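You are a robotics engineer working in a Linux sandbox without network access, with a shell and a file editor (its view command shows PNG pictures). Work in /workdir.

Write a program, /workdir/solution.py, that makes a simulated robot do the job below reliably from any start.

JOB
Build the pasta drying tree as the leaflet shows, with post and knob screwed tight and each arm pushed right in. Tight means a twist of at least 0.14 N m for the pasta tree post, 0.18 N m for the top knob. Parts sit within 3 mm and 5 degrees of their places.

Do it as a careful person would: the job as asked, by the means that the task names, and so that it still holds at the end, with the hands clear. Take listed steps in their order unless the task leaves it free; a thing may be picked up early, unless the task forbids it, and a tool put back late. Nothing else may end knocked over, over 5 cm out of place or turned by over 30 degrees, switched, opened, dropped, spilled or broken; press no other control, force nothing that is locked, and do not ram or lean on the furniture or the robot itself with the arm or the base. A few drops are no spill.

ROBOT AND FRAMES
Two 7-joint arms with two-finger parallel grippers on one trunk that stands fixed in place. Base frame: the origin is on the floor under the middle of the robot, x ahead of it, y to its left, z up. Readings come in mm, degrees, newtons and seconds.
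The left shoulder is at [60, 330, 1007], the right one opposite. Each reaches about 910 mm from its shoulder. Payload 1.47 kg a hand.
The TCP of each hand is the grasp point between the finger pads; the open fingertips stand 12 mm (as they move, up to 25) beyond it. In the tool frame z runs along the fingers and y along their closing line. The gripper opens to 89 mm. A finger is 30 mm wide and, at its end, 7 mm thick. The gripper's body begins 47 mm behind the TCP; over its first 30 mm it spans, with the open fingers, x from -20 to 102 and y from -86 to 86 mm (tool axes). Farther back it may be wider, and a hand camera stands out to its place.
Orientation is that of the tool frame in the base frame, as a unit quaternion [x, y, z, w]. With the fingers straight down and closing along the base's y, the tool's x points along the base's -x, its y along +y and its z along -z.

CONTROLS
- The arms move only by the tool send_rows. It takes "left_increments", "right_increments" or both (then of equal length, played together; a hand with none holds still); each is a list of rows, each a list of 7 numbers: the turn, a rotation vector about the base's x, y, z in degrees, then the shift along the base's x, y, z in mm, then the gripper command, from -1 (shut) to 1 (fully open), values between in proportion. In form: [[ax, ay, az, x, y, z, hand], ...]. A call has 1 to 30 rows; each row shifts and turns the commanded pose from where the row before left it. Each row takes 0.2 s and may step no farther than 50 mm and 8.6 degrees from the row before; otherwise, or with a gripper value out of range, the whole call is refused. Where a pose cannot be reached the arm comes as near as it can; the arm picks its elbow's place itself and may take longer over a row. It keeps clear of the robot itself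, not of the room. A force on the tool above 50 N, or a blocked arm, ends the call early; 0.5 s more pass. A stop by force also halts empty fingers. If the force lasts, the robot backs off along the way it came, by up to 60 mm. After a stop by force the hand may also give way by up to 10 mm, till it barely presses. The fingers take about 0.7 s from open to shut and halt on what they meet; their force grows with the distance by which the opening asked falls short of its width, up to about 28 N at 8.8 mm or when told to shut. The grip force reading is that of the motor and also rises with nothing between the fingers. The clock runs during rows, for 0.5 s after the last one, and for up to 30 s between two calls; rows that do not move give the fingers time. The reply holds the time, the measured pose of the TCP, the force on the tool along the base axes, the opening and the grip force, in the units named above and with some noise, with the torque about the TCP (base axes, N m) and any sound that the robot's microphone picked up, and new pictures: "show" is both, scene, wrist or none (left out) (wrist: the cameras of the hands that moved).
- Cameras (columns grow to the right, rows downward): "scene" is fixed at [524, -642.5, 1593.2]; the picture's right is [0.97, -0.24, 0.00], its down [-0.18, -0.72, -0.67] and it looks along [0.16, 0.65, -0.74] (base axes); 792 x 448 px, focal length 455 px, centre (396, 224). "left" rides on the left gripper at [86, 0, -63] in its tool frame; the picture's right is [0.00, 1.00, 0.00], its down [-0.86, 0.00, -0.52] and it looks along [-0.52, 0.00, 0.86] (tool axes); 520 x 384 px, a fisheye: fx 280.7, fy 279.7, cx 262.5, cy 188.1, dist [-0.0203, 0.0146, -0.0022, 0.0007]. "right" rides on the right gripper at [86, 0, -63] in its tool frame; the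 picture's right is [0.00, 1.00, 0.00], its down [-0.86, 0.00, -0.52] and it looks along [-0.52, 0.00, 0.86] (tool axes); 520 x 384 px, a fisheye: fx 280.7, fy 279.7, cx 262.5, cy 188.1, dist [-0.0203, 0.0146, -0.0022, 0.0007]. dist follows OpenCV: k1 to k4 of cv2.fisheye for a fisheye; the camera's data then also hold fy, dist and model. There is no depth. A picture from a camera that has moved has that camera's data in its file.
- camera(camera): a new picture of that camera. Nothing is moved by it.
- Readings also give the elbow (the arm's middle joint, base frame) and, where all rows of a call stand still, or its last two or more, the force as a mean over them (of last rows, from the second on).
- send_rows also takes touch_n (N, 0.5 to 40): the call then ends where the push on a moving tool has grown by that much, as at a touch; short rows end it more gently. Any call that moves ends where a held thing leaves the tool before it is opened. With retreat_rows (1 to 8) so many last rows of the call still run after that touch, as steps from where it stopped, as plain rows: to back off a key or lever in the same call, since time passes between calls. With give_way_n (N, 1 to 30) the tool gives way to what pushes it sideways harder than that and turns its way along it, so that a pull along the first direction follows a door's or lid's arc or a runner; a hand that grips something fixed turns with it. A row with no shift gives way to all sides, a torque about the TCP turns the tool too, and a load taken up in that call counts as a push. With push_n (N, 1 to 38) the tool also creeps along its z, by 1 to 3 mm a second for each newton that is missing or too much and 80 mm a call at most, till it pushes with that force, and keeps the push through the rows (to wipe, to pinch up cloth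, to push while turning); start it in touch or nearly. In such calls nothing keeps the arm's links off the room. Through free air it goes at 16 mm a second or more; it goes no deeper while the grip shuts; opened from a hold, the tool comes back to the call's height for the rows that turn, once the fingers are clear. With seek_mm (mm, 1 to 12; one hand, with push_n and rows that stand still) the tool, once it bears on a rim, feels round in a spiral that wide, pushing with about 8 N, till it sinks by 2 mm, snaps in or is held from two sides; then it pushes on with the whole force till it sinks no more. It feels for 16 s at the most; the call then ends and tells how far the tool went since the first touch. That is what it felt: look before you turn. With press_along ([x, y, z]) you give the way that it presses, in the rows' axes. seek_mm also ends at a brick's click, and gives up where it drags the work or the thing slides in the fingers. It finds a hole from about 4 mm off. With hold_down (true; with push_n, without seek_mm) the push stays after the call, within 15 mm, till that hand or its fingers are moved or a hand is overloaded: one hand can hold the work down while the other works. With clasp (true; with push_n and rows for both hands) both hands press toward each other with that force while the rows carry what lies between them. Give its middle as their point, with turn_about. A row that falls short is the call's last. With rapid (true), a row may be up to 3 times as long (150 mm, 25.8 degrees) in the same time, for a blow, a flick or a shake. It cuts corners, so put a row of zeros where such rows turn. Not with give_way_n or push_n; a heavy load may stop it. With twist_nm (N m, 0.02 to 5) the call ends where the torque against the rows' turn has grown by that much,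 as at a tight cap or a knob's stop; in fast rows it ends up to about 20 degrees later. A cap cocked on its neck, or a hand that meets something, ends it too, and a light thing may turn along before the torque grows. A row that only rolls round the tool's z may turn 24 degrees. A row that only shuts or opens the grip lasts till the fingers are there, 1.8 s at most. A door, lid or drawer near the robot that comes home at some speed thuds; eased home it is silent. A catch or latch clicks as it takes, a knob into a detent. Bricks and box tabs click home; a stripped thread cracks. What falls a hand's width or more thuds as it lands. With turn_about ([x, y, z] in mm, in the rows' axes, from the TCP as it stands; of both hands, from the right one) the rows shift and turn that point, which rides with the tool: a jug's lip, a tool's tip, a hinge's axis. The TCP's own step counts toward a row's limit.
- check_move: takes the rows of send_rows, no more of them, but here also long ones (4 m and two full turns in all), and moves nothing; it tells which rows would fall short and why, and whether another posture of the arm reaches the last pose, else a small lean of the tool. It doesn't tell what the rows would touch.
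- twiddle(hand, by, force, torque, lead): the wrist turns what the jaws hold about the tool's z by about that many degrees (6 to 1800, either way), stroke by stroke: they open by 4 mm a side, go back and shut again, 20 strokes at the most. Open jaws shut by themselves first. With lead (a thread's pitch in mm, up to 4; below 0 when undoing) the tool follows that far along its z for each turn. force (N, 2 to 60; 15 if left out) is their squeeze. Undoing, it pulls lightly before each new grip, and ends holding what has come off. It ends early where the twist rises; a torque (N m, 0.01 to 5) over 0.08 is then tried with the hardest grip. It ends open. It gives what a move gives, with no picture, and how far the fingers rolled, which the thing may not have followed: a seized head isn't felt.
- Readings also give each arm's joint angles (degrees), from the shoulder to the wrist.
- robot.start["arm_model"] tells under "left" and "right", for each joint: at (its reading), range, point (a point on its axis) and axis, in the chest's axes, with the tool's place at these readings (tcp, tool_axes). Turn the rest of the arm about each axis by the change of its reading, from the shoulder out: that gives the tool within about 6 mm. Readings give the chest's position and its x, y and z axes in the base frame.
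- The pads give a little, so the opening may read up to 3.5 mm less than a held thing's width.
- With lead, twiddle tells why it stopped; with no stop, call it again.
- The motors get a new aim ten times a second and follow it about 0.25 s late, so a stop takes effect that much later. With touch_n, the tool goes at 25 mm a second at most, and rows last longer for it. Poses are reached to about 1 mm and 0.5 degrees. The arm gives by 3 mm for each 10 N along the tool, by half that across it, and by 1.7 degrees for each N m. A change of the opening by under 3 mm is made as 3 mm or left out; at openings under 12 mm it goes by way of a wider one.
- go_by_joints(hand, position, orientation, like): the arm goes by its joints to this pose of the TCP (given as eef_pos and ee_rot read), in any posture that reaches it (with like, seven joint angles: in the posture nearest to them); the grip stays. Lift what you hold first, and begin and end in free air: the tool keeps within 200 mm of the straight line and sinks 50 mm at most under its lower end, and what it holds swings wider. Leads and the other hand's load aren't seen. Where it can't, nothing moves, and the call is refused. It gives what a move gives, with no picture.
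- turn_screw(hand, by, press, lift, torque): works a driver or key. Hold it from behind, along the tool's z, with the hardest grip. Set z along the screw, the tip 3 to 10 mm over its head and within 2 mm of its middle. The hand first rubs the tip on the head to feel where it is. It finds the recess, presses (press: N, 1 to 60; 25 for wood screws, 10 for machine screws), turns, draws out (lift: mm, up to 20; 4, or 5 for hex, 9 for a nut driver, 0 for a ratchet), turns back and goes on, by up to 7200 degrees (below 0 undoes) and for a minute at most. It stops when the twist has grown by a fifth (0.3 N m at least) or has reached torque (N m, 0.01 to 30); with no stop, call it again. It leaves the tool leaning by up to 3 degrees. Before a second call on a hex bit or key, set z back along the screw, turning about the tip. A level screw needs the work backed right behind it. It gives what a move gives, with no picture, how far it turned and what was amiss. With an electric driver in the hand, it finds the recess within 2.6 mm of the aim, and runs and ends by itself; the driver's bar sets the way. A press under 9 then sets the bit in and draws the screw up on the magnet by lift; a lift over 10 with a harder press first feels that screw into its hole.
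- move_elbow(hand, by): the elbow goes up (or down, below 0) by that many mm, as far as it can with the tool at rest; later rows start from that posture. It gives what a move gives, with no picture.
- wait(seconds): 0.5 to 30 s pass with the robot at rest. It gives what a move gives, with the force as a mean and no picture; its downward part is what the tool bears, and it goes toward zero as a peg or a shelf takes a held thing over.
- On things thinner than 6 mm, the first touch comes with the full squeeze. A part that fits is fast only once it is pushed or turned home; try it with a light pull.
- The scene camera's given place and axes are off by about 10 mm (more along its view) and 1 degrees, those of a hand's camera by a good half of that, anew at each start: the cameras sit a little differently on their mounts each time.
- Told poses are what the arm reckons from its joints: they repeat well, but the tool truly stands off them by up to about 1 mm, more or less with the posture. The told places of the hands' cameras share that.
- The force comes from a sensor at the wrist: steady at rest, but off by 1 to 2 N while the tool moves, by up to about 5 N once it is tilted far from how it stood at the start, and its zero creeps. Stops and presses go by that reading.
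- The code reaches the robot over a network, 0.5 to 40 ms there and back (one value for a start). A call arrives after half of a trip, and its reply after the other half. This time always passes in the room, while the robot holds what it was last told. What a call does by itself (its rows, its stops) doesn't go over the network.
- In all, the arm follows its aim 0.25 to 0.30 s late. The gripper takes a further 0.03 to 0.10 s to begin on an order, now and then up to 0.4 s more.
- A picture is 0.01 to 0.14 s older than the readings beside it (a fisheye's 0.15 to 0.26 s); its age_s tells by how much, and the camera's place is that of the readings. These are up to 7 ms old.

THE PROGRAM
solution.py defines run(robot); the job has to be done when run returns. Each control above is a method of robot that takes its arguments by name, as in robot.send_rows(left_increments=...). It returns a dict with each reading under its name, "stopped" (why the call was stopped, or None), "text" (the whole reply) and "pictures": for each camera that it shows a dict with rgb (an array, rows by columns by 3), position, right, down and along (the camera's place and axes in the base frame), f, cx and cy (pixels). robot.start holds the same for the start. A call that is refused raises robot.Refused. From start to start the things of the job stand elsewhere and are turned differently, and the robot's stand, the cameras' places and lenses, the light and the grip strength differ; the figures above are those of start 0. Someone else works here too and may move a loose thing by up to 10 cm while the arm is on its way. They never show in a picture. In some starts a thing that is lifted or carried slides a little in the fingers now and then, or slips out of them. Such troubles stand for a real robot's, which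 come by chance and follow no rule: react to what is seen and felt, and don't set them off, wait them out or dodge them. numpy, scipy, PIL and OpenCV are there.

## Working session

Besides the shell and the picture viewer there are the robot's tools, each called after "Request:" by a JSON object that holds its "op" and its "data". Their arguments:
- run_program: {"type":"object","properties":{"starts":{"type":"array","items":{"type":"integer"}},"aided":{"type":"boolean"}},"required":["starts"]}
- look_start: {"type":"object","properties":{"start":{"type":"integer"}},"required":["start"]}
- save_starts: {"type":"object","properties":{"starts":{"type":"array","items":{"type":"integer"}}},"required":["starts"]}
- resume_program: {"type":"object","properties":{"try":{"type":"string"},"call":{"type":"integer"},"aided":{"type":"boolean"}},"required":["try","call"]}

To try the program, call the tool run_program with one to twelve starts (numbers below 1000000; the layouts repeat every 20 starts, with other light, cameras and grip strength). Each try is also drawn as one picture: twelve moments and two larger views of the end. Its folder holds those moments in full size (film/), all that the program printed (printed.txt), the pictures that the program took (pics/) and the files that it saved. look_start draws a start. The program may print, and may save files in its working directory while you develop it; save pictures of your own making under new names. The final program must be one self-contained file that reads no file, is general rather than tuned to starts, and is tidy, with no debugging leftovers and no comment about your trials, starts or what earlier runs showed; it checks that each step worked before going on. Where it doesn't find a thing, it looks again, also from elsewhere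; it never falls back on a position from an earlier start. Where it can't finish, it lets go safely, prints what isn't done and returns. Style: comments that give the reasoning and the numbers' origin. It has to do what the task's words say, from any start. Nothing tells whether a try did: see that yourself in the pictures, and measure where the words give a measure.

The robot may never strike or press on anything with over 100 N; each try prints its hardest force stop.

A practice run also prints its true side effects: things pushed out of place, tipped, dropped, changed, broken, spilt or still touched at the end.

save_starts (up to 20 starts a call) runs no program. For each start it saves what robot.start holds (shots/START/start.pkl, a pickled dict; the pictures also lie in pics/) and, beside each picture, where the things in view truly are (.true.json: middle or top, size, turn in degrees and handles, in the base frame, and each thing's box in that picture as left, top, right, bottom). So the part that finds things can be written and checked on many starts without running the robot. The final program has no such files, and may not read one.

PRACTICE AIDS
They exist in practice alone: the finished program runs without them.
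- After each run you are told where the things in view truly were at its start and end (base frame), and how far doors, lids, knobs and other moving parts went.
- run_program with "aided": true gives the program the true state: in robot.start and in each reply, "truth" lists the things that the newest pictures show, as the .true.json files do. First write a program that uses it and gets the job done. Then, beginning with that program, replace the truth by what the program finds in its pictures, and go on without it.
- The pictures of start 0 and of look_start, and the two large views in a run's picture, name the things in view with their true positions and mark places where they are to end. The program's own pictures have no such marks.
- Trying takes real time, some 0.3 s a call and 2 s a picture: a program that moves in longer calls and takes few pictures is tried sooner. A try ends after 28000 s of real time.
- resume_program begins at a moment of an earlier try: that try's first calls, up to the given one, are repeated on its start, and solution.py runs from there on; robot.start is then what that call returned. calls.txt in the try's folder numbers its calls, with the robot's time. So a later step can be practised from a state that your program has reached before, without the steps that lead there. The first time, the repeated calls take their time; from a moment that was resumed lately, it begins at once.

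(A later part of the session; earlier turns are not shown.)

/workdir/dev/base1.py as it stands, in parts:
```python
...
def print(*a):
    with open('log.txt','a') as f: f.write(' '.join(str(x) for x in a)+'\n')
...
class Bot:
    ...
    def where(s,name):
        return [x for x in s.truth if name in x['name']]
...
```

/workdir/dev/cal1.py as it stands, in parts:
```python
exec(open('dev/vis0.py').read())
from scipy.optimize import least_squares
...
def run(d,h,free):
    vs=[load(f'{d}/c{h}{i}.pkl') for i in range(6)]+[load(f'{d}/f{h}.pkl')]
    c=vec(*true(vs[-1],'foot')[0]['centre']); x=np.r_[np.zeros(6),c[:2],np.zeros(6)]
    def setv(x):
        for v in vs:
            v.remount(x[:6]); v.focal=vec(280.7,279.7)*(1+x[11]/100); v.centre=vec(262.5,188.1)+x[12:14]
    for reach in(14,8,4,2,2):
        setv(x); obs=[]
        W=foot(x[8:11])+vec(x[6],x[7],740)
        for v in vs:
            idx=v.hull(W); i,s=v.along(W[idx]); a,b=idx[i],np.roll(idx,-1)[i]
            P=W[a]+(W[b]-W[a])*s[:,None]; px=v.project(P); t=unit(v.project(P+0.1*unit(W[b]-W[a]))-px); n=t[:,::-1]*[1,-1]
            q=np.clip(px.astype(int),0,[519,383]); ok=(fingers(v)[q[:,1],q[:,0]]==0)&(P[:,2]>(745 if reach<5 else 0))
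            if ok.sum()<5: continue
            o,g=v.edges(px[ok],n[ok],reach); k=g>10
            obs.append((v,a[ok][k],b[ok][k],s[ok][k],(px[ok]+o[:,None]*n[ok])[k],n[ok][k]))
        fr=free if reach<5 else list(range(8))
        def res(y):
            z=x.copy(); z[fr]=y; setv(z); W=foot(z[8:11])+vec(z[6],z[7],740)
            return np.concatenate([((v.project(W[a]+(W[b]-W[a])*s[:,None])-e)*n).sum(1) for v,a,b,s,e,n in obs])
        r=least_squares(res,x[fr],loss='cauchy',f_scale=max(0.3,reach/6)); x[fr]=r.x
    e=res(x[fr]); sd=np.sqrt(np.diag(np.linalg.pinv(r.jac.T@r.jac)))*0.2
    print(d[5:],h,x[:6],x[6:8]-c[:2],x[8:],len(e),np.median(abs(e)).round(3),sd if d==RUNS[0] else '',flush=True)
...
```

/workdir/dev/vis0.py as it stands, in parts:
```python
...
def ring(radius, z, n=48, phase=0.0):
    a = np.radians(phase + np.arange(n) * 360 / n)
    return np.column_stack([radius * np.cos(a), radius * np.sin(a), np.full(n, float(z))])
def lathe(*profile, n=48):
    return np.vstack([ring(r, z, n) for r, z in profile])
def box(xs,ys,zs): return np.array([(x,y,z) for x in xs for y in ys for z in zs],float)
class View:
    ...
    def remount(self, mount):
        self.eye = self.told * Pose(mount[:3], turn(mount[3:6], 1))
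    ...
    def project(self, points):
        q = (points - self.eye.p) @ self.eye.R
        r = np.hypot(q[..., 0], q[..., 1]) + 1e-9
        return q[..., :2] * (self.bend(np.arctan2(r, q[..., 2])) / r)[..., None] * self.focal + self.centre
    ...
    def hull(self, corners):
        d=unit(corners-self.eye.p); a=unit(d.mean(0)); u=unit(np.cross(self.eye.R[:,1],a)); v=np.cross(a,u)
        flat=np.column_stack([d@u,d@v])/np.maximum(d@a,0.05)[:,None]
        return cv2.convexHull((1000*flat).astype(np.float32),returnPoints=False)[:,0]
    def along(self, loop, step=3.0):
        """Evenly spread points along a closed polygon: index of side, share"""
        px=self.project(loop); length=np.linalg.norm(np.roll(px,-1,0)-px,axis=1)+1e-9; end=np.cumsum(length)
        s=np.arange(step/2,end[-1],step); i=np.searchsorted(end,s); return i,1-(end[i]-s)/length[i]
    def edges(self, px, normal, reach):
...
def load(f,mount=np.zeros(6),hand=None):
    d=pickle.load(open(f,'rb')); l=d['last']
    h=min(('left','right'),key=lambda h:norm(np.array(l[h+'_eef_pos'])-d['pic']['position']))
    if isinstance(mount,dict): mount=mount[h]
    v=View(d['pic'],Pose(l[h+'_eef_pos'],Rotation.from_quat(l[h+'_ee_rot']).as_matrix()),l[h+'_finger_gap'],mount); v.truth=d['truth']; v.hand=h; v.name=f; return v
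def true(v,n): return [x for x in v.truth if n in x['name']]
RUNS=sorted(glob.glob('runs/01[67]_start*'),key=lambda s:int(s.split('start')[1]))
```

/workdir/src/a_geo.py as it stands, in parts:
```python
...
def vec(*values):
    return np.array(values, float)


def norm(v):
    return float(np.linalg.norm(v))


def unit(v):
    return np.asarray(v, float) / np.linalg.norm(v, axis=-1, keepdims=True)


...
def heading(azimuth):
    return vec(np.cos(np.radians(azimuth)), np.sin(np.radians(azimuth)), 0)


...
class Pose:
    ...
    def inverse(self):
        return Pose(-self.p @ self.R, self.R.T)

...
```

View /workdir/v/a.png

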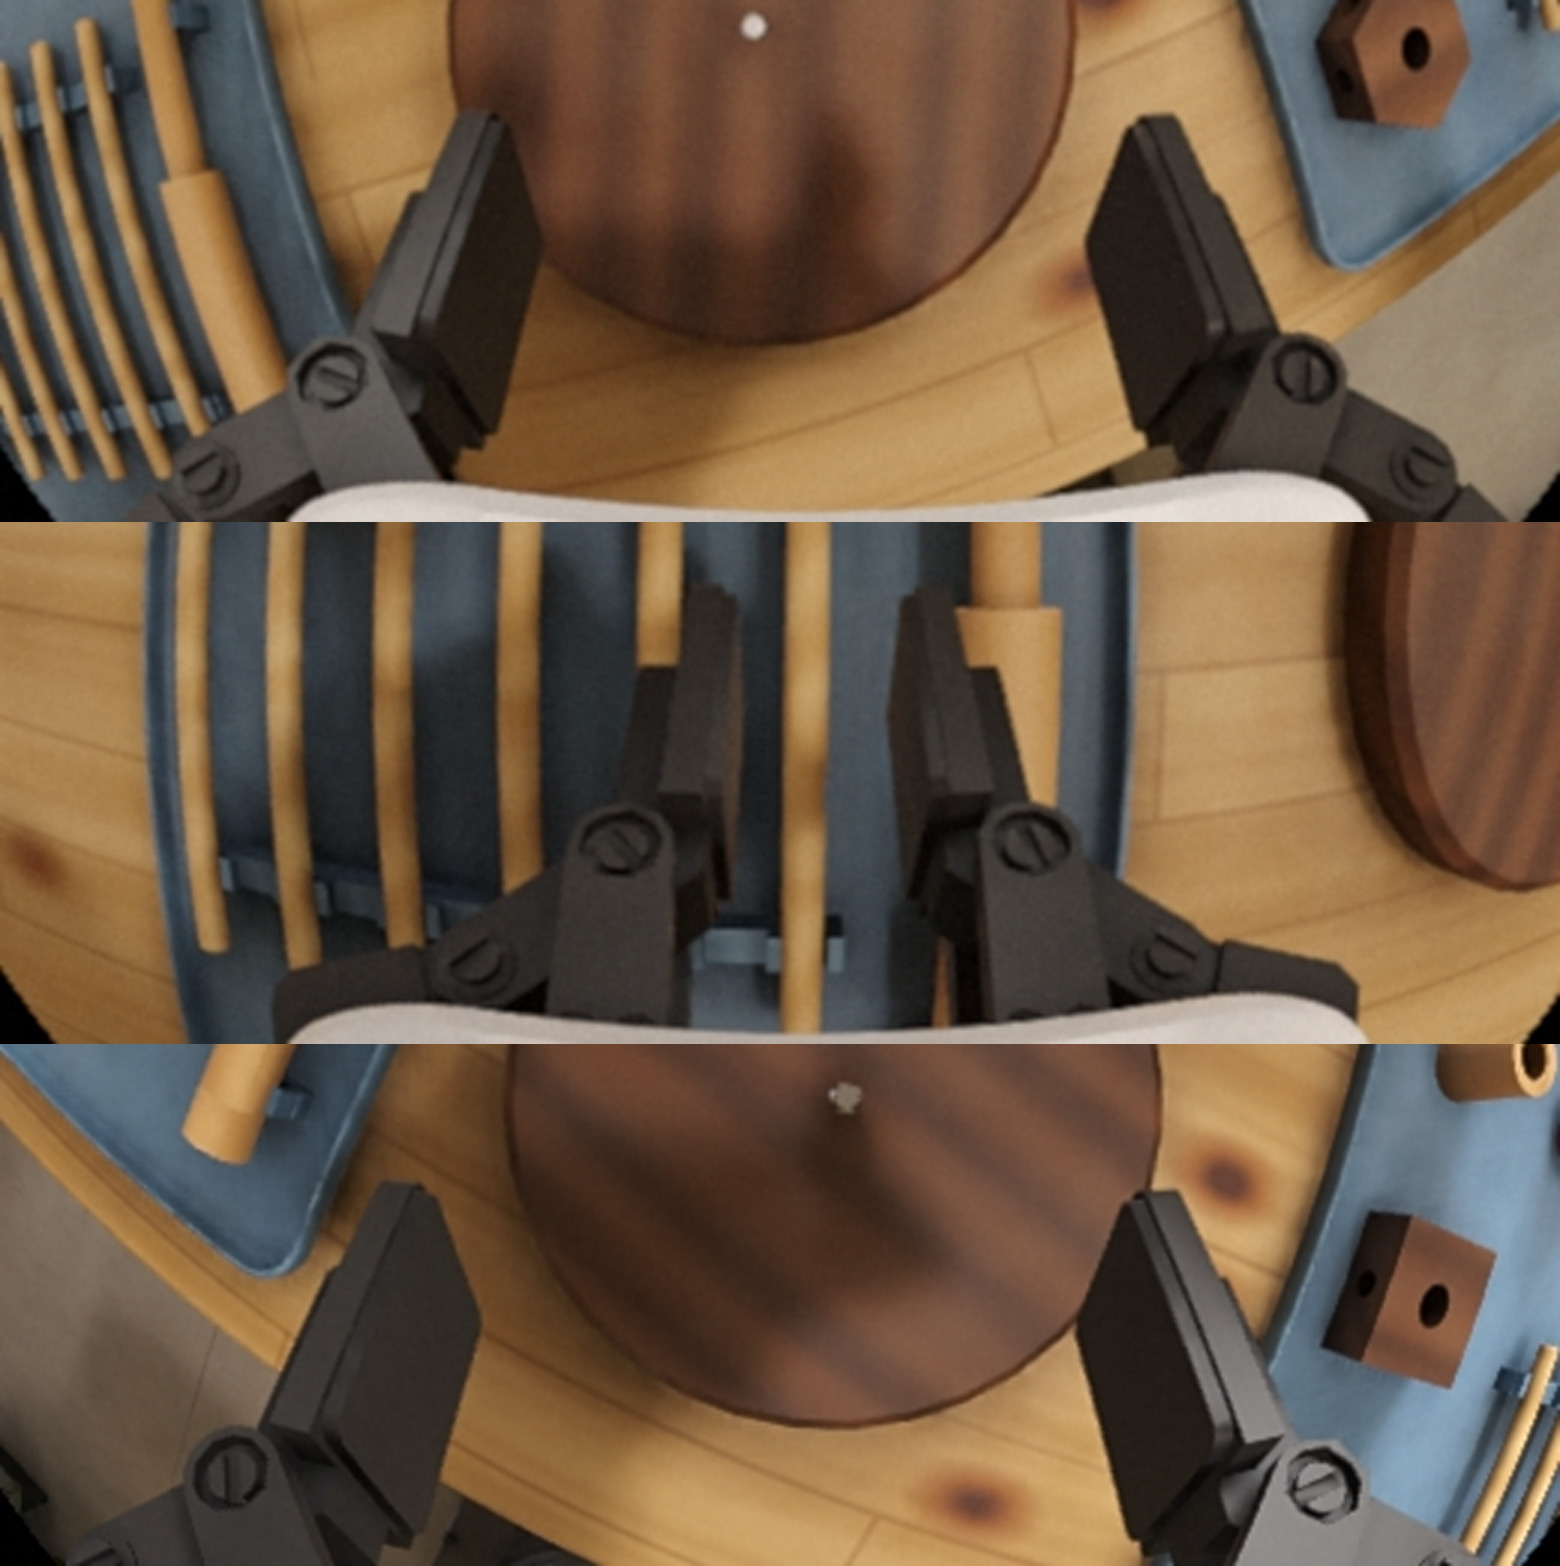

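```bash
cd /workdir; cat > dev/cal2.py <<'E'
exec(open('dev/vis0.py').read())
from scipy.optimize import least_squares
FOOT=lathe((100,0),(100,23),(95,28),n=96)
def fingers(v):
    m=np.zeros((384,520),np.uint8)
    cv2.fillPoly(m,[np.array([[0,384],[0,340],[70,310],[100,225],[190,225],[195,384]]),np.array([[520,384],[520,340],[450,310],[420,225],[335,225],[330,384]])],1)
    m[:5]=1;m[-25:]=1;m[:,:5]=1;m[:,-5:]=1
    return m
def pad(s,d): return box((-15+d[0],15+d[1]),(s*(44.4+d[2]),s*(51.4+d[3])),(-40,12+d[4]))+vec(0,d[5],0)
def run(d,h,free,fd,draw=False):
    vs=[load(f'{d}/c{h}{i}.pkl') for i in range(6)]+[load(f'{d}/f{h}.pkl')]
    c=vec(*true(vs[-1],'foot')[0]['centre']); x=np.r_[np.zeros(6),c[:2],fd]
    import copy; fv=copy.copy(vs[0]); fv.rgb=np.sort([v.rgb for v in vs],0)[-2]
    r, g, b = cv2.split(cv2.GaussianBlur(fv.rgb.astype(np.float32), (0, 0), 0.7)); fv.tones = cv2.merge([r - b, r - g, 0.2 * (r + g + b)])
    def setv(x):
        for v in vs+[fv]: v.remount(x[:6])
    def W_(x,k): return FOOT+vec(x[6],x[7],740) if k==0 else fv.tool(pad(k,x[8:]))
    for it,reach in enumerate((14,8,4,2,6,3,2,2)):
        setv(x); obs=[]
        for v,k in [(v,0) for v in vs]+([(fv,1),(fv,-1)] if it>3 else []):
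            W=W_(x,k)
            idx=v.hull(W); i,s=v.along(W[idx],3 if k==0 else 1); a,b=idx[i],np.roll(idx,-1)[i]
            P=W[a]+(W[b]-W[a])*s[:,None]; px=v.project(P); t=unit(v.project(P+0.1*unit(W[b]-W[a]))-px); n=t[:,::-1]*[1,-1]
            q=np.clip(px.astype(int),0,[519,383]); ok=(fingers(v)[q[:,1],q[:,0]]==0)&(P[:,2]>(745 if reach<5 else 0))
            if k:
                Q=v.tool.inverse()(P); ok=(Q[:,2]>np.where(Q[:,0]>0,2,-25))&(np.linalg.norm(P[:,None]-W,axis=2).min(1)>1.5)
            if ok.sum()<5: continue
            o,g=v.edges(px[ok],n[ok],reach); m=g>10
            obs.append((v,k,a[ok][m],b[ok][m],s[ok][m],(px[ok]+o[:,None]*n[ok])[m],n[ok][m]))
        fr=free if it>3 else list(range(8))
        def res(y):
            z=x.copy(); z[fr]=y; setv(z); W={k:W_(z,k) for k in(0,1,-1)}
            return np.concatenate([((v.project(W[k][a]+(W[k][b]-W[k][a])*s[:,None])-e)*n).sum(1) for v,k,a,b,s,e,n in obs])
        r=least_squares(res,x[fr],loss='cauchy',f_scale=max(0.3,reach/6)); x[fr]=r.x
    e=res(x[fr]); nf=sum(len(o[2]) for o in obs if o[1])
    print(d[5:],h,x[:6],x[6:8]-c[:2],x[8:],len(e),np.median(abs(e[:-nf])).round(3),np.median(abs(e[-nf:])).round(3),flush=True)
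    if draw:
        im=cv2.resize(fv.rgb[...,::-1],None,fx=3,fy=3,interpolation=cv2.INTER_CUBIC)
        for v,k,a,b,s,e,n in obs[-2:]:
            W=W_(x,k)
            for p in v.project(W[a]+(W[b]-W[a])*s[:,None]): cv2.circle(im,tuple(np.int32(p*3+1.5)),1,(0,255,0),-1)
        cv2.imwrite('v/a.png',im[600:])
    return x,x[6:8]-c[:2]
if sys.argv[1]=='free':
    X=np.array([run(d,h,list(range(14)),np.zeros(6),True)[0] for d in RUNS for h in 'lr'])
    print(np.median(X[:,8:],0),X[:,8:].std(0))
else:
    R={(d,h):run(d,h,list(range(8)),np.array(eval(sys.argv[1])),True) for d in RUNS for h in 'lr'}
    E=np.array([r[1] for r in R.values()]); print(E.mean(0),E.std(0))
    pickle.dump({d:{'left':R[d,'l'][0][:6],'right':R[d,'r'][0][:6]} for d in RUNS},open('dev/mounts.pkl','wb'))
E
time python dev/cal2.py free
```

```text
016_start1 l [ 3.36  0.38 -1.28  0.05 -0.17 -0.09] [-0.7  -0.37] [-206.19 -145.58   90.75  106.61  148.21   -2.01] 1146 0.169 0.302
016_start1 r [ 1.56 -1.73 -9.6  -0.42 -0.16 -0.1 ] [ 1.06 -0.92] [ 30.37  21.69 -12.22 -13.71 -23.66   1.46] 423 nan 0.145
016_start2 l [-9.56 -1.77 -1.21 -0.2  -0.27  0.49] [ 0.73 -0.81] [ 53.63  38.02 -22.64 -25.92 -38.87  -4.93] 574 nan 0.141
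016_start2 r [-2.75 -0.82 -5.77 -0.26 -0.46  0.43] [ 1.57 -1.63] [ 33.31  23.84 -13.4  -15.12 -23.92   0.36] 447 nan 0.14
016_start3 l [-3.31  0.21  2.1   0.49  0.05 -0.76] [-0.59 -0.86] [-3075820.58 -2053363.06  1351193.86  1507867.4   2144507.83    94041.68] 1095 0.246 0.214
016_start3 r [2.9  5.82 3.18 0.16 0.03 0.43] [ 0.72 -0.11] [ 18.69  12.16  -8.93  -9.88 -15.41   1.47] 427 nan 0.147
016_start4 l [ 4.89  1.68  0.98 -0.9  -0.01 -0.11] [0.53 0.36] [ 43.43  30.42 -18.84 -21.44 -33.18   3.13] 785 nan 0.226
016_start4 r [0.42 3.09 5.9  0.14 0.57 0.29] [0.27 0.69] [-4314.21 -3001.15  1986.56  2362.09  3138.98   -81.5 ] 988 0.137 0.2
016_start5 l [ 0.67 -3.78  1.09 -0.33  0.11 -0.43] [ 0.3 -0.3] [-1663.09 -1141.9    716.32   805.48  1134.8      4.14] 809 0.181 0.197
016_start5 r [ -0.47   3.32 -14.61   0.18   0.05  -0.12] [ 1.3  -0.92] [ 24.43  17.15 -10.03 -11.1  -20.42   0.45] 404 nan 0.147
016_start6 l [ 6.38 -3.07  9.91 -0.24 -0.11  0.24] [-0.69  0.01] [-6.95e+08 -4.86e+08  3.14e+08  3.69e+08  4.46e+08 -3.39e+07] 848 0.132 0.237
016_start6 r [ 2.33  3.86 -7.13  0.33 -0.19 -0.14] [-1.01 -0.71] [-189.56 -134.56   83.8    98.4   149.06   -3.05] 1164 0.218 0.136
017_start7 l [ -4.15  -4.49 -11.78  -0.25  -0.26  -0.55] [-0.05  0.39] [ 18.72  13.68  -6.82  -7.48 -13.88  -0.67] 452 nan 0.157
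017_start7 r [-9.7   1.42 -2.03  0.19  0.2   0.14] [-1.16  0.48] [-13050910.92  -9195303.34   5778470.29   6779848.59   9860881.07   1285035.76] 1015 0.14 0.158
017_start8 l [ 0.79  4.08  0.71  0.63 -0.38  0.71] [ 0.38 -0.31] [-12342.09  -8598.19   5655.06   6710.2    9316.86    119.85] 1276 0.22 0.311
017_start8 r [-0.13  1.04  8.52  0.39  0.26 -0.11] [ 0.28 -2.04] [-3239.32 -2254.96  1481.52  1760.58  2185.71    18.1 ] 898 0.14 0.186
017_start9 l [-0.56  5.44 -1.67 -0.51 -0.37  0.35] [-0.12 -0.22] [-4.75 -3.73  2.68  3.96  1.54  0.54] 942 0.202 0.194
017_start9 r [-0.34 -2.86  1.56  0.66  0.43 -0.58] [ 0.62 -0.04] [-12.35  -9.35   5.53   7.22   7.32  -1.49] 936 0.155 0.23
017_start10 l [ -4.87   0.69 -10.23   0.35   0.92  -0.35] [ 0.17 -0.06] [-1.33e+09 -9.61e+08  5.62e+08  6.59e+08  1.05e+09  5.37e+07] 1013 0.185 0.197
017_start10 r [ -1.91  -2.55 -14.15   0.02   0.13  -0.05] [ 1.01 -1.06] [ 31.79  22.56 -12.89 -14.5  -25.65   1.2 ] 379 nan 0.193
017_start11 l [ 9.55 -1.19 -3.17 -0.34 -0.4  -0.47] [-0.54 -0.83] [-111.2   -79.28   48.56   57.16   80.43   -7.66] 989 0.172 0.184
017_start11 r [ 1.41 -3.09 -0.18  0.14  0.1   0.6 ] [-0.62 -0.36] [-4704484.57 -3360389.52  2032829.1   2377961.54  3282497.18   -24818.87] 859 0.135 0.148
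017_start12 l [-0.95  5.66 -3.39 -0.51 -0.28 -0.77] [-0.45  0.04] [-29873402.29 -20836480.42  13539381.57  16106536.88  24055744.13    654742.39] 967 0.18 0.234
017_start12 r [-2.49 -1.68  3.25  0.05 -0.02  0.28] [ 0.68 -0.72] [ 5.98  4.24 -2.18 -2.16 -4.86  0.59] 870 0.195 0.171
017_start13 l [ 3.96  2.08  6.52 -0.33 -0.04  0.14] [1.34 0.95] [ 35.    24.   -16.04 -18.2  -26.85   1.03] 804 nan 0.201
017_start13 r [0.8  4.06 3.59 0.46 0.5  0.18] [-0.26  1.25] [-367.72 -256.22  169.63  202.11  276.32   -8.39] 924 0.145 0.23
017_start14 l [ 1.49 -0.41  5.92 -0.05  0.89  0.46] [-1.7   0.69] [-45976103.25 -32234846.13  20580771.07  24040246.79  31140418.95   -719937.67] 1161 0.184 0.267
017_start14 r [-3.56  2.6  10.28 -0.65  0.22  0.12] [-0.9 -0.1] [-1016.33  -680.69   478.07   547.43   701.73    19.2 ] 978 0.154 0.245
017_start15 l [ 6.37  6.58  1.85 -0.37 -0.31 -0.31] [ 0.44 -0.56] [ 5.61  3.59 -2.08 -1.87 -5.41  1.46] 948 0.145 0.13
017_start15 r [ 0.3   0.56  3.68 -0.3  -0.09  0.03] [-0.19 -0.87] [-3197060.98 -2233448.06  1449538.44  1700745.59  2279861.74    17073.96] 1068 0.139 0.187
017_start16 l [ 7.15 -2.62  2.84 -0.44 -0.1   0.24] [ 0.09 -0.1 ] [-3962275.43 -2790591.79  1759837.48  2062551.69  2787333.62  -194589.72] 1228 0.205 0.329
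017_start16 r [-1.52  2.32 -3.17  0.88  0.02  0.42] [ 0.3  -1.58] [ 35.57  24.4  -15.67 -30.2  -29.41  -0.15] 393 nan 0.15
017_start17 l [ 2.79 -1.87  6.68  0.07  0.18 -0.2 ] [0.61 0.6 ] [-73361953.77 -51395404.85  33176146.85  39342169.94  50079077.34  -2246829.75] 1483 0.179 0.243
017_start17 r [ 0.96  2.2   6.33 -0.76  0.17  0.24] [-0.91 -1.06] [-4486.7  -3111.32  2086.38  2484.34  3197.87   -86.47] 932 0.162 0.226
017_start18 l [ 2.83  2.01  2.89 -0.04 -0.02  0.39] [-1.01  1.04] [-48.36 -33.72  22.48  27.12  33.23  -1.44] 1140 0.206 0.222
017_start18 r [ -0.57  -3.06 -12.2    0.07  -0.04   0.11] [-0.09 -1.06] [ 38.02  27.31 -14.93 -17.03 -29.     0.3 ] 404 nan 0.143
[-197.87 -140.07   87.27  102.51  148.63    0.4 ] [2.44e+08 1.74e+08 1.04e+08 1.22e+08 1.85e+08 1.06e+07]
numpy/_core/fromnumeric.py:3860: RuntimeWarning: Mean of empty slice.
  return _methods._mean(a, axis=axis, dtype=dtype,
numpy/_core/_methods.py:144: RuntimeWarning: invalid value encountered in scalar divide
  ret = ret.dtype.type(ret / rcount)

real	0m22.357s
user	0m39.309s
sys	0m0.216s
```

View /workdir/v/a.png

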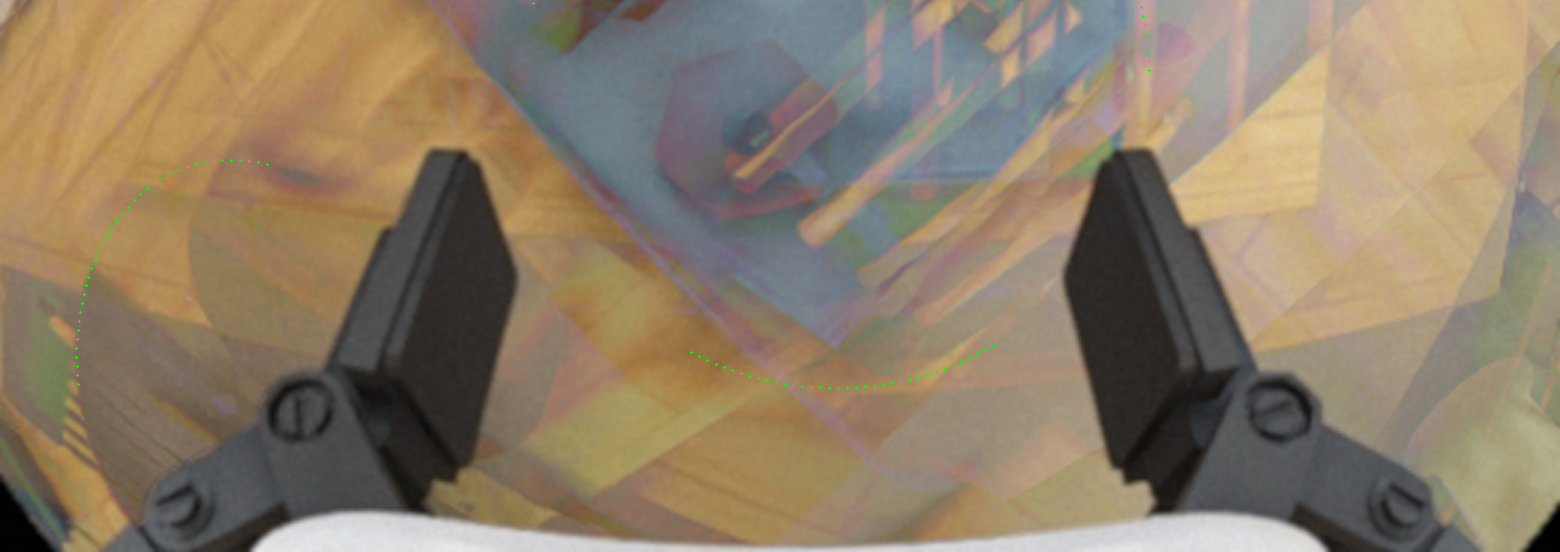

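```bash
cd /workdir; sed -i 's/list(range(14))/[0,1,2,3,4,5,6,7,8,9,11,12,13]/' dev/cal2.py; python dev/cal2.py free
```

```text
016_start1 l [ 3.28  0.36 -1.29  0.04 -0.16 -0.09] [-0.73 -0.35] [ 0.32  0.08  0.    0.43 -2.89  1.56] 929 0.166 0.152
016_start1 r [ 1.53 -1.65 -9.66 -0.42 -0.14 -0.08] [ 1.07 -1.02] [ 0.94  0.4   0.    0.62 -1.24  1.18] 693 0.138 0.091
016_start2 l [-9.48 -1.82 -1.27 -0.21 -0.29  0.48] [ 0.75 -0.79] [ 1.37  0.95  0.    0.53 -1.54  0.65] 862 0.136 0.139
016_start2 r [-2.6  -1.01 -5.68 -0.27 -0.49  0.4 ] [ 1.58 -1.55] [ 0.93  0.57  0.    0.46 -1.1   0.9 ] 725 0.151 0.116
016_start3 l [-3.4  -0.24  2.    0.43  0.04 -0.78] [-0.38 -0.82] [-0.78 -1.31  0.    0.72 -3.1  -0.66] 837 0.258 0.102
016_start3 r [ 3.05  5.38  3.32  0.13 -0.02  0.37] [0.85 0.15] [ 0.23 -0.38  0.    0.62 -1.05  0.07] 734 0.168 0.126
016_start4 l [ 4.63  2.93  1.01 -0.74  0.09 -0.  ] [ 0.16 -0.18] [ 2.3   1.86  0.    0.51 -1.72  1.83] 1084 0.24 0.131
016_start4 r [0.7  2.4  5.97 0.07 0.52 0.29] [0.63 0.81] [ 0.24 -0.31  0.    0.74 -1.51 -1.15] 678 0.135 0.091
016_start5 l [ 0.7  -3.68  1.08 -0.32  0.1  -0.42] [ 0.26 -0.26] [ 0.8   2.97  0.   -1.26 -2.06  1.14] 755 0.175 0.203
016_start5 r [ -0.66   3.   -14.46   0.17   0.02  -0.19] [ 1.4  -0.51] [ 1.3   0.77  0.    0.64 -1.11 -0.45] 666 0.163 0.088
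016_start6 l [ 5.79 -4.2  10.06 -0.34 -0.02  0.23] [-0.01 -0.09] [ 1.07  0.58  0.    0.62 -1.69  1.35] 648 0.147 0.127
016_start6 r [ 2.02  3.34 -7.28  0.26 -0.13 -0.14] [-0.88 -0.8 ] [ 1.2   0.61  0.    0.43 -3.02  0.62] 981 0.208 0.082
017_start7 l [ -4.16  -4.56 -11.8   -0.26  -0.26  -0.57] [0.   0.44] [ 2.3   1.93  0.    0.4  -1.61  0.04] 713 0.159 0.135
017_start7 r [-9.45  1.13 -1.96  0.15  0.16  0.14] [-1.06  0.51] [ 0.71  0.27  0.    0.72 -2.21  0.31] 787 0.147 0.104
017_start8 l [ 0.44  3.66  0.87  0.55 -0.32  0.7 ] [ 0.39 -0.29] [ 0.74  0.34  0.    0.45 -3.05  1.92] 947 0.22 0.161
017_start8 r [ 0.02  0.5   8.55  0.33  0.25 -0.09] [ 0.58 -2.05] [-0.09 -0.56  0.    0.64 -2.57 -0.09] 616 0.137 0.123
017_start9 l [-0.56  5.4  -1.7  -0.51 -0.37  0.34] [-0.07 -0.21] [ 1.11  0.4   0.    0.82 -3.1   0.49] 915 0.196 0.182
017_start9 r [-0.25 -3.13  1.6   0.63  0.41 -0.59] [0.74 0.01] [ 0.53 -0.05  0.    0.69 -1.41 -1.35] 699 0.156 0.179
017_start10 l [ -4.77   0.68 -10.28   0.35   0.9   -0.35] [ 0.18 -0.06] [ 0.07 -0.4   0.    0.63 -1.75 -0.92] 821 0.181 0.119
017_start10 r [ -1.83  -2.6  -14.11   0.01   0.11  -0.06] [ 1.   -1.02] [ 1.56  0.97  0.    0.59 -1.82  0.34] 634 0.197 0.085
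017_start11 l [ 9.28 -1.45 -3.08 -0.39 -0.36 -0.47] [-0.51 -0.82] [ 1.32  0.84  0.    0.43 -1.78  1.27] 842 0.174 0.121
017_start11 r [ 1.39 -3.01 -0.19  0.15  0.11  0.6 ] [-0.65 -0.39] [ 1.16  0.56  0.    0.53 -2.35  1.27] 680 0.143 0.106
017_start12 l [-1.44  4.27 -3.24 -0.66 -0.2  -0.74] [ 0.21 -0.1 ] [ 1.11  0.79  0.    0.57 -1.75  1.16] 687 0.174 0.133
017_start12 r [-2.49 -1.62  3.24  0.06 -0.02  0.28] [ 0.67 -0.73] [ 1.05  0.78  0.    0.32 -1.45  0.74] 894 0.192 0.203
017_start13 l [ 3.96  2.19  6.53 -0.31 -0.03  0.19] [1.25 0.84] [ 0.46  0.34  0.    0.59 -1.9  -0.72] 1110 0.202 0.129
017_start13 r [1.33 3.1  3.7  0.38 0.42 0.17] [0.31 1.34] [-0.04 -0.63  0.    0.55 -1.56 -0.94] 657 0.144 0.099
017_start14 l [ 0.91 -1.22  5.95 -0.14  0.97  0.44] [-1.32  0.77] [-0.03 -0.4   0.    0.34 -2.32 -0.36] 913 0.201 0.138
017_start14 r [-3.16  1.45 10.37 -0.77  0.16  0.14] [-0.32  0.03] [ 0.07  1.15  0.   -0.66 -2.27 -1.16] 733 0.145 0.161
017_start15 l [ 6.35  6.57  1.86 -0.37 -0.31 -0.31] [ 0.45 -0.56] [ 1.26  0.55  0.    0.59 -1.89  1.18] 955 0.145 0.134
017_start15 r [ 0.51  0.17  3.69 -0.34 -0.11  0.04] [ 0.02 -0.91] [ 1.56  1.12  0.    0.63 -2.05  1.35] 760 0.135 0.075
017_start16 l [ 6.67 -3.01  2.94 -0.49 -0.03  0.24] [ 0.27 -0.09] [ 2.19  1.68  0.    0.54 -1.29  1.97] 977 0.208 0.204
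017_start16 r [-1.62  2.14 -3.06  0.86 -0.01  0.35] [ 0.25 -1.27] [ 0.05 -0.76  0.    0.6  -2.02  0.4 ] 671 0.166 0.105
017_start17 l [ 2.92 -2.06  6.63  0.03  0.16 -0.2 ] [0.6  0.62] [ 1.41  0.87  0.    0.62 -1.39  0.  ] 1166 0.184 0.086
017_start17 r [ 1.59  0.42  6.55 -0.92  0.07  0.23] [ 0.07 -0.74] [ 1.94  1.33  0.    0.73 -1.82 -0.47] 632 0.153 0.098
017_start18 l [ 2.38  1.48  2.98 -0.11  0.04  0.37] [-0.85  1.09] [ 1.24  0.84  0.    0.5  -2.48 -0.26] 962 0.202 0.114
017_start18 r [ -0.49  -3.3  -12.12   0.05  -0.07   0.09] [ 0.01 -0.94] [ 1.76  1.03  0.    0.35 -2.48 -0.64] 654 0.152 0.094
[ 1.06  0.58  0.    0.58 -1.82  0.37] [0.72 0.83 0.   0.38 0.58 0.95]
```

```bash
cd /workdir; python dev/cal2.py "[0.25,-0.25,0.45,1.1,-1.0,0]" | cut -c1-130 | tail -8;  python dev/cal2.py "[1.06,0.58,0,0.58,-1.82,0]" | cut -c1-130
```

```text
017_start15 r [-1.05  0.54  4.05 -0.25 -0.04 -0.03] [-0.35  0.12] [ 0.25 -0.25  0.45  1.1  -1.    0.  ] 767 0.207 0.152
017_start16 l [ 3.98 -1.67  2.97 -0.37  0.35  0.23] [ 0.01 -0.65] [ 0.25 -0.25  0.45  1.1  -1.    0.  ] 973 0.217 0.136
017_start16 r [-2.14  0.75 -3.33  0.72  0.03  0.32] [ 0.85 -0.78] [ 0.25 -0.25  0.45  1.1  -1.    0.  ] 676 0.21 0.106
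017_start17 l [ 3.   -1.6   6.51  0.08  0.14 -0.17] [0.45 0.61] [ 0.25 -0.25  0.45  1.1  -1.    0.  ] 1170 0.19 0.143
017_start17 r [ 2.17  1.18  6.94 -0.83  0.02  0.25] [-0.18 -1.18] [ 0.25 -0.25  0.45  1.1  -1.    0.  ] 635 0.193 0.112
017_start18 l [ 2.59  1.28  3.51 -0.13  0.07  0.39] [-0.91  0.92] [ 0.25 -0.25  0.45  1.1  -1.    0.  ] 975 0.241 0.16
017_start18 r [  0.45  -3.27 -11.51   0.08  -0.2    0.1 ] [ 0.11 -1.05] [ 0.25 -0.25  0.45  1.1  -1.    0.  ] 666 0.188 0.11
[ 0.4  -0.18] [0.67 0.75]
016_start1 l [ 1.13 -0.87 -0.81 -0.03  0.12 -0.14] [ 0.22 -0.06] [ 1.06  0.58  0.    0.58 -1.82  0.  ] 942 0.252 0.167
016_start1 r [  0.01  -1.46 -10.19  -0.41   0.01  -0.1 ] [ 0.76 -0.44] [ 1.06  0.58  0.    0.58 -1.82  0.  ] 686 0.189 0.096
016_start2 l [-10.26  -1.32  -1.31  -0.17  -0.23   0.47] [ 0.6  -0.44] [ 1.06  0.58  0.    0.58 -1.82  0.  ] 857 0.17 0.14
016_start2 r [-3.78 -0.82 -6.21 -0.27 -0.35  0.39] [ 1.28 -1.23] [ 1.06  0.58  0.    0.58 -1.82  0.  ] 721 0.198 0.109
016_start3 l [-2.78 -2.81  2.29  0.21  0.08 -0.73] [ 0.91 -1.86] [ 1.06  0.58  0.    0.58 -1.82  0.  ] 842 0.312 0.123
016_start3 r [2.77 4.87 2.41 0.05 0.08 0.37] [1.   0.14] [ 1.06  0.58  0.    0.58 -1.82  0.  ] 727 0.256 0.143
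016_start4 l [ 1.98  4.32  1.46 -0.56  0.47 -0.06] [ 0.07 -0.01] [ 1.06  0.58  0.    0.58 -1.82  0.  ] 1072 0.33 0.125
016_start4 r [ 1.97  1.7   5.46 -0.03  0.49  0.33] [ 1.23 -0.01] [ 1.06  0.58  0.    0.58 -1.82  0.  ] 676 0.224 0.116
016_start5 l [-0.77 -4.19  1.31 -0.41  0.23 -0.49] [0.55 0.31] [ 1.06  0.58  0.    0.58 -1.82  0.  ] 767 0.235 0.189
016_start5 r [ -0.22   3.53 -14.84   0.17   0.05  -0.14] [ 1.06 -1.18] [ 1.06  0.58  0.    0.58 -1.82  0.  ] 663 0.198 0.109
016_start6 l [ 4.24 -4.15  9.98 -0.35  0.08  0.22] [0.25 0.9 ] [ 1.06  0.58  0.    0.58 -1.82  0.  ] 651 0.194 0.118
016_start6 r [ 1.45  2.82 -6.32  0.28 -0.14 -0.1 ] [-0.46 -0.93] [ 1.06  0.58  0.    0.58 -1.82  0.  ] 995 0.229 0.124
017_start7 l [ -4.23  -3.14 -11.56  -0.12  -0.24  -0.56] [-0.65  0.61] [ 1.06  0.58  0.    0.58 -1.82  0.  ] 711 0.194 0.146
017_start7 r [-9.75  0.66 -1.81  0.14  0.15  0.13] [-0.83  0.94] [ 1.06  0.58  0.    0.58 -1.82  0.  ] 786 0.148 0.12
017_start8 l [-2.41  2.56  1.78  0.44  0.09  0.55] [1.   0.25] [ 1.06  0.58  0.    0.58 -1.82  0.  ] 961 0.296 0.171
017_start8 r [ 0.24 -1.04  8.71  0.21  0.2  -0.06] [ 1.39 -1.6 ] [ 1.06  0.58  0.    0.58 -1.82  0.  ] 621 0.142 0.13
017_start9 l [-1.13  4.93 -0.9  -0.54 -0.24  0.48] [-0.24 -0.26] [ 1.06  0.58  0.    0.58 -1.82  0.  ] 925 0.21 0.163
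017_start9 r [ 1.27 -3.47  1.15  0.59  0.34 -0.56] [ 1.3  -0.82] [ 1.06  0.58  0.    0.58 -1.82  0.  ] 694 0.26 0.154
017_start10 l [ -3.54  -0.28 -10.76   0.23   0.75  -0.37] [ 0.38 -0.47] [ 1.06  0.58  0.    0.58 -1.82  0.  ] 815 0.251 0.161
017_start10 r [ -2.27  -2.07 -13.96   0.1    0.14  -0.09] [ 0.8  -0.85] [ 1.06  0.58  0.    0.58 -1.82  0.  ] 632 0.213 0.093
017_start11 l [ 7.65 -1.2  -3.03 -0.36 -0.19 -0.5 ] [-0.36 -0.37] [ 1.06  0.58  0.    0.58 -1.82  0.  ] 845 0.234 0.128
017_start11 r [-0.21 -3.05  0.11  0.28  0.25  0.55] [-0.34  0.65] [ 1.06  0.58  0.    0.58 -1.82  0.  ] 687 0.196 0.124
017_start12 l [-2.83  4.48 -3.27 -0.63 -0.11 -0.79] [0.43 0.77] [ 1.06  0.58  0.    0.58 -1.82  0.  ] 683 0.191 0.144
017_start12 r [-3.48 -1.44  2.98  0.06  0.11  0.27] [ 0.43 -0.53] [ 1.06  0.58  0.    0.58 -1.82  0.  ] 888 0.207 0.186
017_start13 l [ 4.86  1.77  6.42 -0.38 -0.13  0.23] [1.12 0.55] [ 1.06  0.58  0.    0.58 -1.82  0.  ] 1107 0.227 0.196
017_start13 r [2.34 2.02 3.05 0.24 0.4  0.2 ] [1.12 0.89] [ 1.06  0.58  0.    0.58 -1.82  0.  ] 655 0.223 0.117
017_start14 l [ 1.37 -2.6   5.91 -0.29  0.92  0.46] [-0.77  0.48] [ 1.06  0.58  0.    0.58 -1.82  0.  ] 919 0.243 0.141
017_start14 r [-1.69  0.18 10.38 -0.89  0.02  0.18] [ 0.56 -0.29] [ 1.06  0.58  0.    0.58 -1.82  0.  ] 743 0.209 0.133
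017_start15 l [ 4.8   6.62  1.98 -0.36 -0.15 -0.37] [ 0.71 -0.05] [ 1.06  0.58  0.    0.58 -1.82  0.  ] 960 0.192 0.154
017_start15 r [-1.06  0.68  4.04 -0.24 -0.03 -0.02] [-0.41  0.05] [ 1.06  0.58  0.    0.58 -1.82  0.  ] 762 0.201 0.104
017_start16 l [ 3.93 -1.58  2.96 -0.35  0.35  0.22] [ 0.03 -0.65] [ 1.06  0.58  0.    0.58 -1.82  0.  ] 966 0.222 0.142
017_start16 r [-2.11  0.87 -3.29  0.75  0.03  0.33] [ 0.84 -0.79] [ 1.06  0.58  0.    0.58 -1.82  0.  ] 675 0.208 0.136
017_start17 l [ 2.98 -1.47  6.47  0.1   0.13 -0.17] [0.45 0.64] [ 1.06  0.58  0.    0.58 -1.82  0.  ] 1165 0.191 0.097
017_start17 r [ 2.15  1.32  6.9  -0.82  0.02  0.25] [-0.23 -1.21] [ 1.06  0.58  0.    0.58 -1.82  0.  ] 628 0.189 0.09
017_start18 l [ 2.59  1.33  3.52 -0.12  0.07  0.39] [-0.91  0.92] [ 1.06  0.58  0.    0.58 -1.82  0.  ] 971 0.234 0.106
017_start18 r [  0.44  -3.11 -11.36   0.1   -0.21   0.09] [-0.02 -1.05] [ 1.06  0.58  0.    0.58 -1.82  0.  ] 662 0.199 0.151
[ 0.37 -0.19] [0.66 0.75]
```

```bash
cd /workdir; python dev/cal2.py "[0.25,-0.25,0.45,1.1,-1.0,0]" >/dev/null; cat > dev/col.py <<'E'
exec(open('dev/vis0.py').read())
M=pickle.load(open('dev/mounts.pkl','rb'))
C={'six':(0,0,160),'square':(60,60,200),'foot':(0,80,120),'spacer':(0,200,200),'post':(0,160,255),'arm':(0,200,0),'knob':(255,0,255),'table':(160,160,160),'tray':(255,120,0),'fing':(0,0,0)}
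im=np.full((800,1600,3),255,np.uint8); rng=np.random.default_rng(0); S={k:[] for k in C}
for d in RUNS:
  for f in ['cl0','cr0','cr3','cl3','j1six_h0','j5long_h0','j7short_h0','j3square_h0','j2spacer_h0','j4knob_h0','j0post_h0']:
    v=load(f'{d}/{f}.pkl',M[d]); b=cv2.GaussianBlur(v.rgb.astype(np.float32),(0,0),1)
    def add(k,P):
        for q in v.project(P):
            if 20<q[0]<500 and 5<q[1]<(225 if abs(q[0]-260)>20 else 330):
                c=b[int(q[1]+.5),int(q[0]+.5)]+8; S[k].append((np.log(c[0]/c[1]),np.log(c[1]/c[2]),np.log(c[1])))
    for x in v.truth:
        c=vec(*x['centre']); n=x['name']; u=rng.uniform(-1,1,(8,3))
        if x['tilt']>30 and 'post' not in n: continue
        if 'six' in n: add('six',c+ring(18,13,8))
        if 'square' in n: add('square',c+ring(18,13,8))
        if 'foot' in n: add('foot',c+ring(60,7,8)); add('table',c+ring(115,-21,8)[[0,4]]); add('table',c+vec(125,0,-21)+u*[10,30,0])
        if 'spacer' in n: add('spacer',c+ring(11,22,8))
        if 'knob' in n: add('knob',c+ring(8,8,8)); add('tray',c+vec(0,-60,-17)+u*[20,20,0])
        if 'arm' in n: add('arm',c+heading(x['yaw'])*u[:3,:1]*60); add('tray',c+heading(x['yaw'])*u[:1,:1]*30+vec(0,17,-17))
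        if 'post' in n: add('post',c+heading(x['yaw']+90)*u[:,:1]*100)
for k in S:
    a=np.array(S[k]); print(k,len(a),*[np.percentile(a[:,i],[2,10,50,90,98]) for i in range(3)] if len(a) else [])
    for p in a[rng.permutation(len(a))[:700]]:
        cv2.circle(im,(int(200+p[0]*400),int(500-p[1]*400)),2,C[k],-1); cv2.circle(im,(int(1000+p[0]*400),int(800-(p[2]-3)*300)),2,C[k],-1)
cv2.imwrite('v/a.png',im)
E
python dev/col.py
```

```text
six 181 [0.24 0.27 0.37 0.44 0.52] [0.16 0.24 0.31 0.39 0.43] [3.72 3.88 4.36 4.73 4.83]
square 774 [0.25 0.29 0.34 0.41 0.45] [0.13 0.2  0.28 0.35 0.42] [3.72 4.1  4.4  4.64 4.77]
foot 574 [0.22 0.28 0.35 0.41 0.43] [0.13 0.2  0.29 0.36 0.41] [3.88 4.08 4.39 4.68 4.86]
spacer 930 [0.11 0.14 0.2  0.3  0.37] [0.21 0.27 0.38 0.53 0.6 ] [4.47 4.69 5.05 5.22 5.28]
post 498 [0.12 0.17 0.24 0.3  0.34] [0.27 0.37 0.46 0.52 0.58] [4.53 4.75 5.03 5.22 5.38]
arm 1436 [0.11 0.14 0.2  0.28 0.33] [0.28 0.33 0.43 0.55 0.61] [4.41 4.64 5.   5.22 5.32]
knob 908 [0.59 0.7  0.88 1.04 1.09] [0.13 0.2  0.3  0.37 0.4 ] [3.78 3.98 4.32 4.6  4.75]
table 1261 [0.12 0.17 0.23 0.29 0.34] [0.3  0.36 0.47 0.55 0.58] [4.48 4.69 4.94 5.14 5.26]
tray 1206 [-0.22 -0.19 -0.13  0.17  0.28] [-0.16 -0.13 -0.07  0.35  0.54] [4.05 4.45 4.95 5.15 5.21]
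fing 0
```

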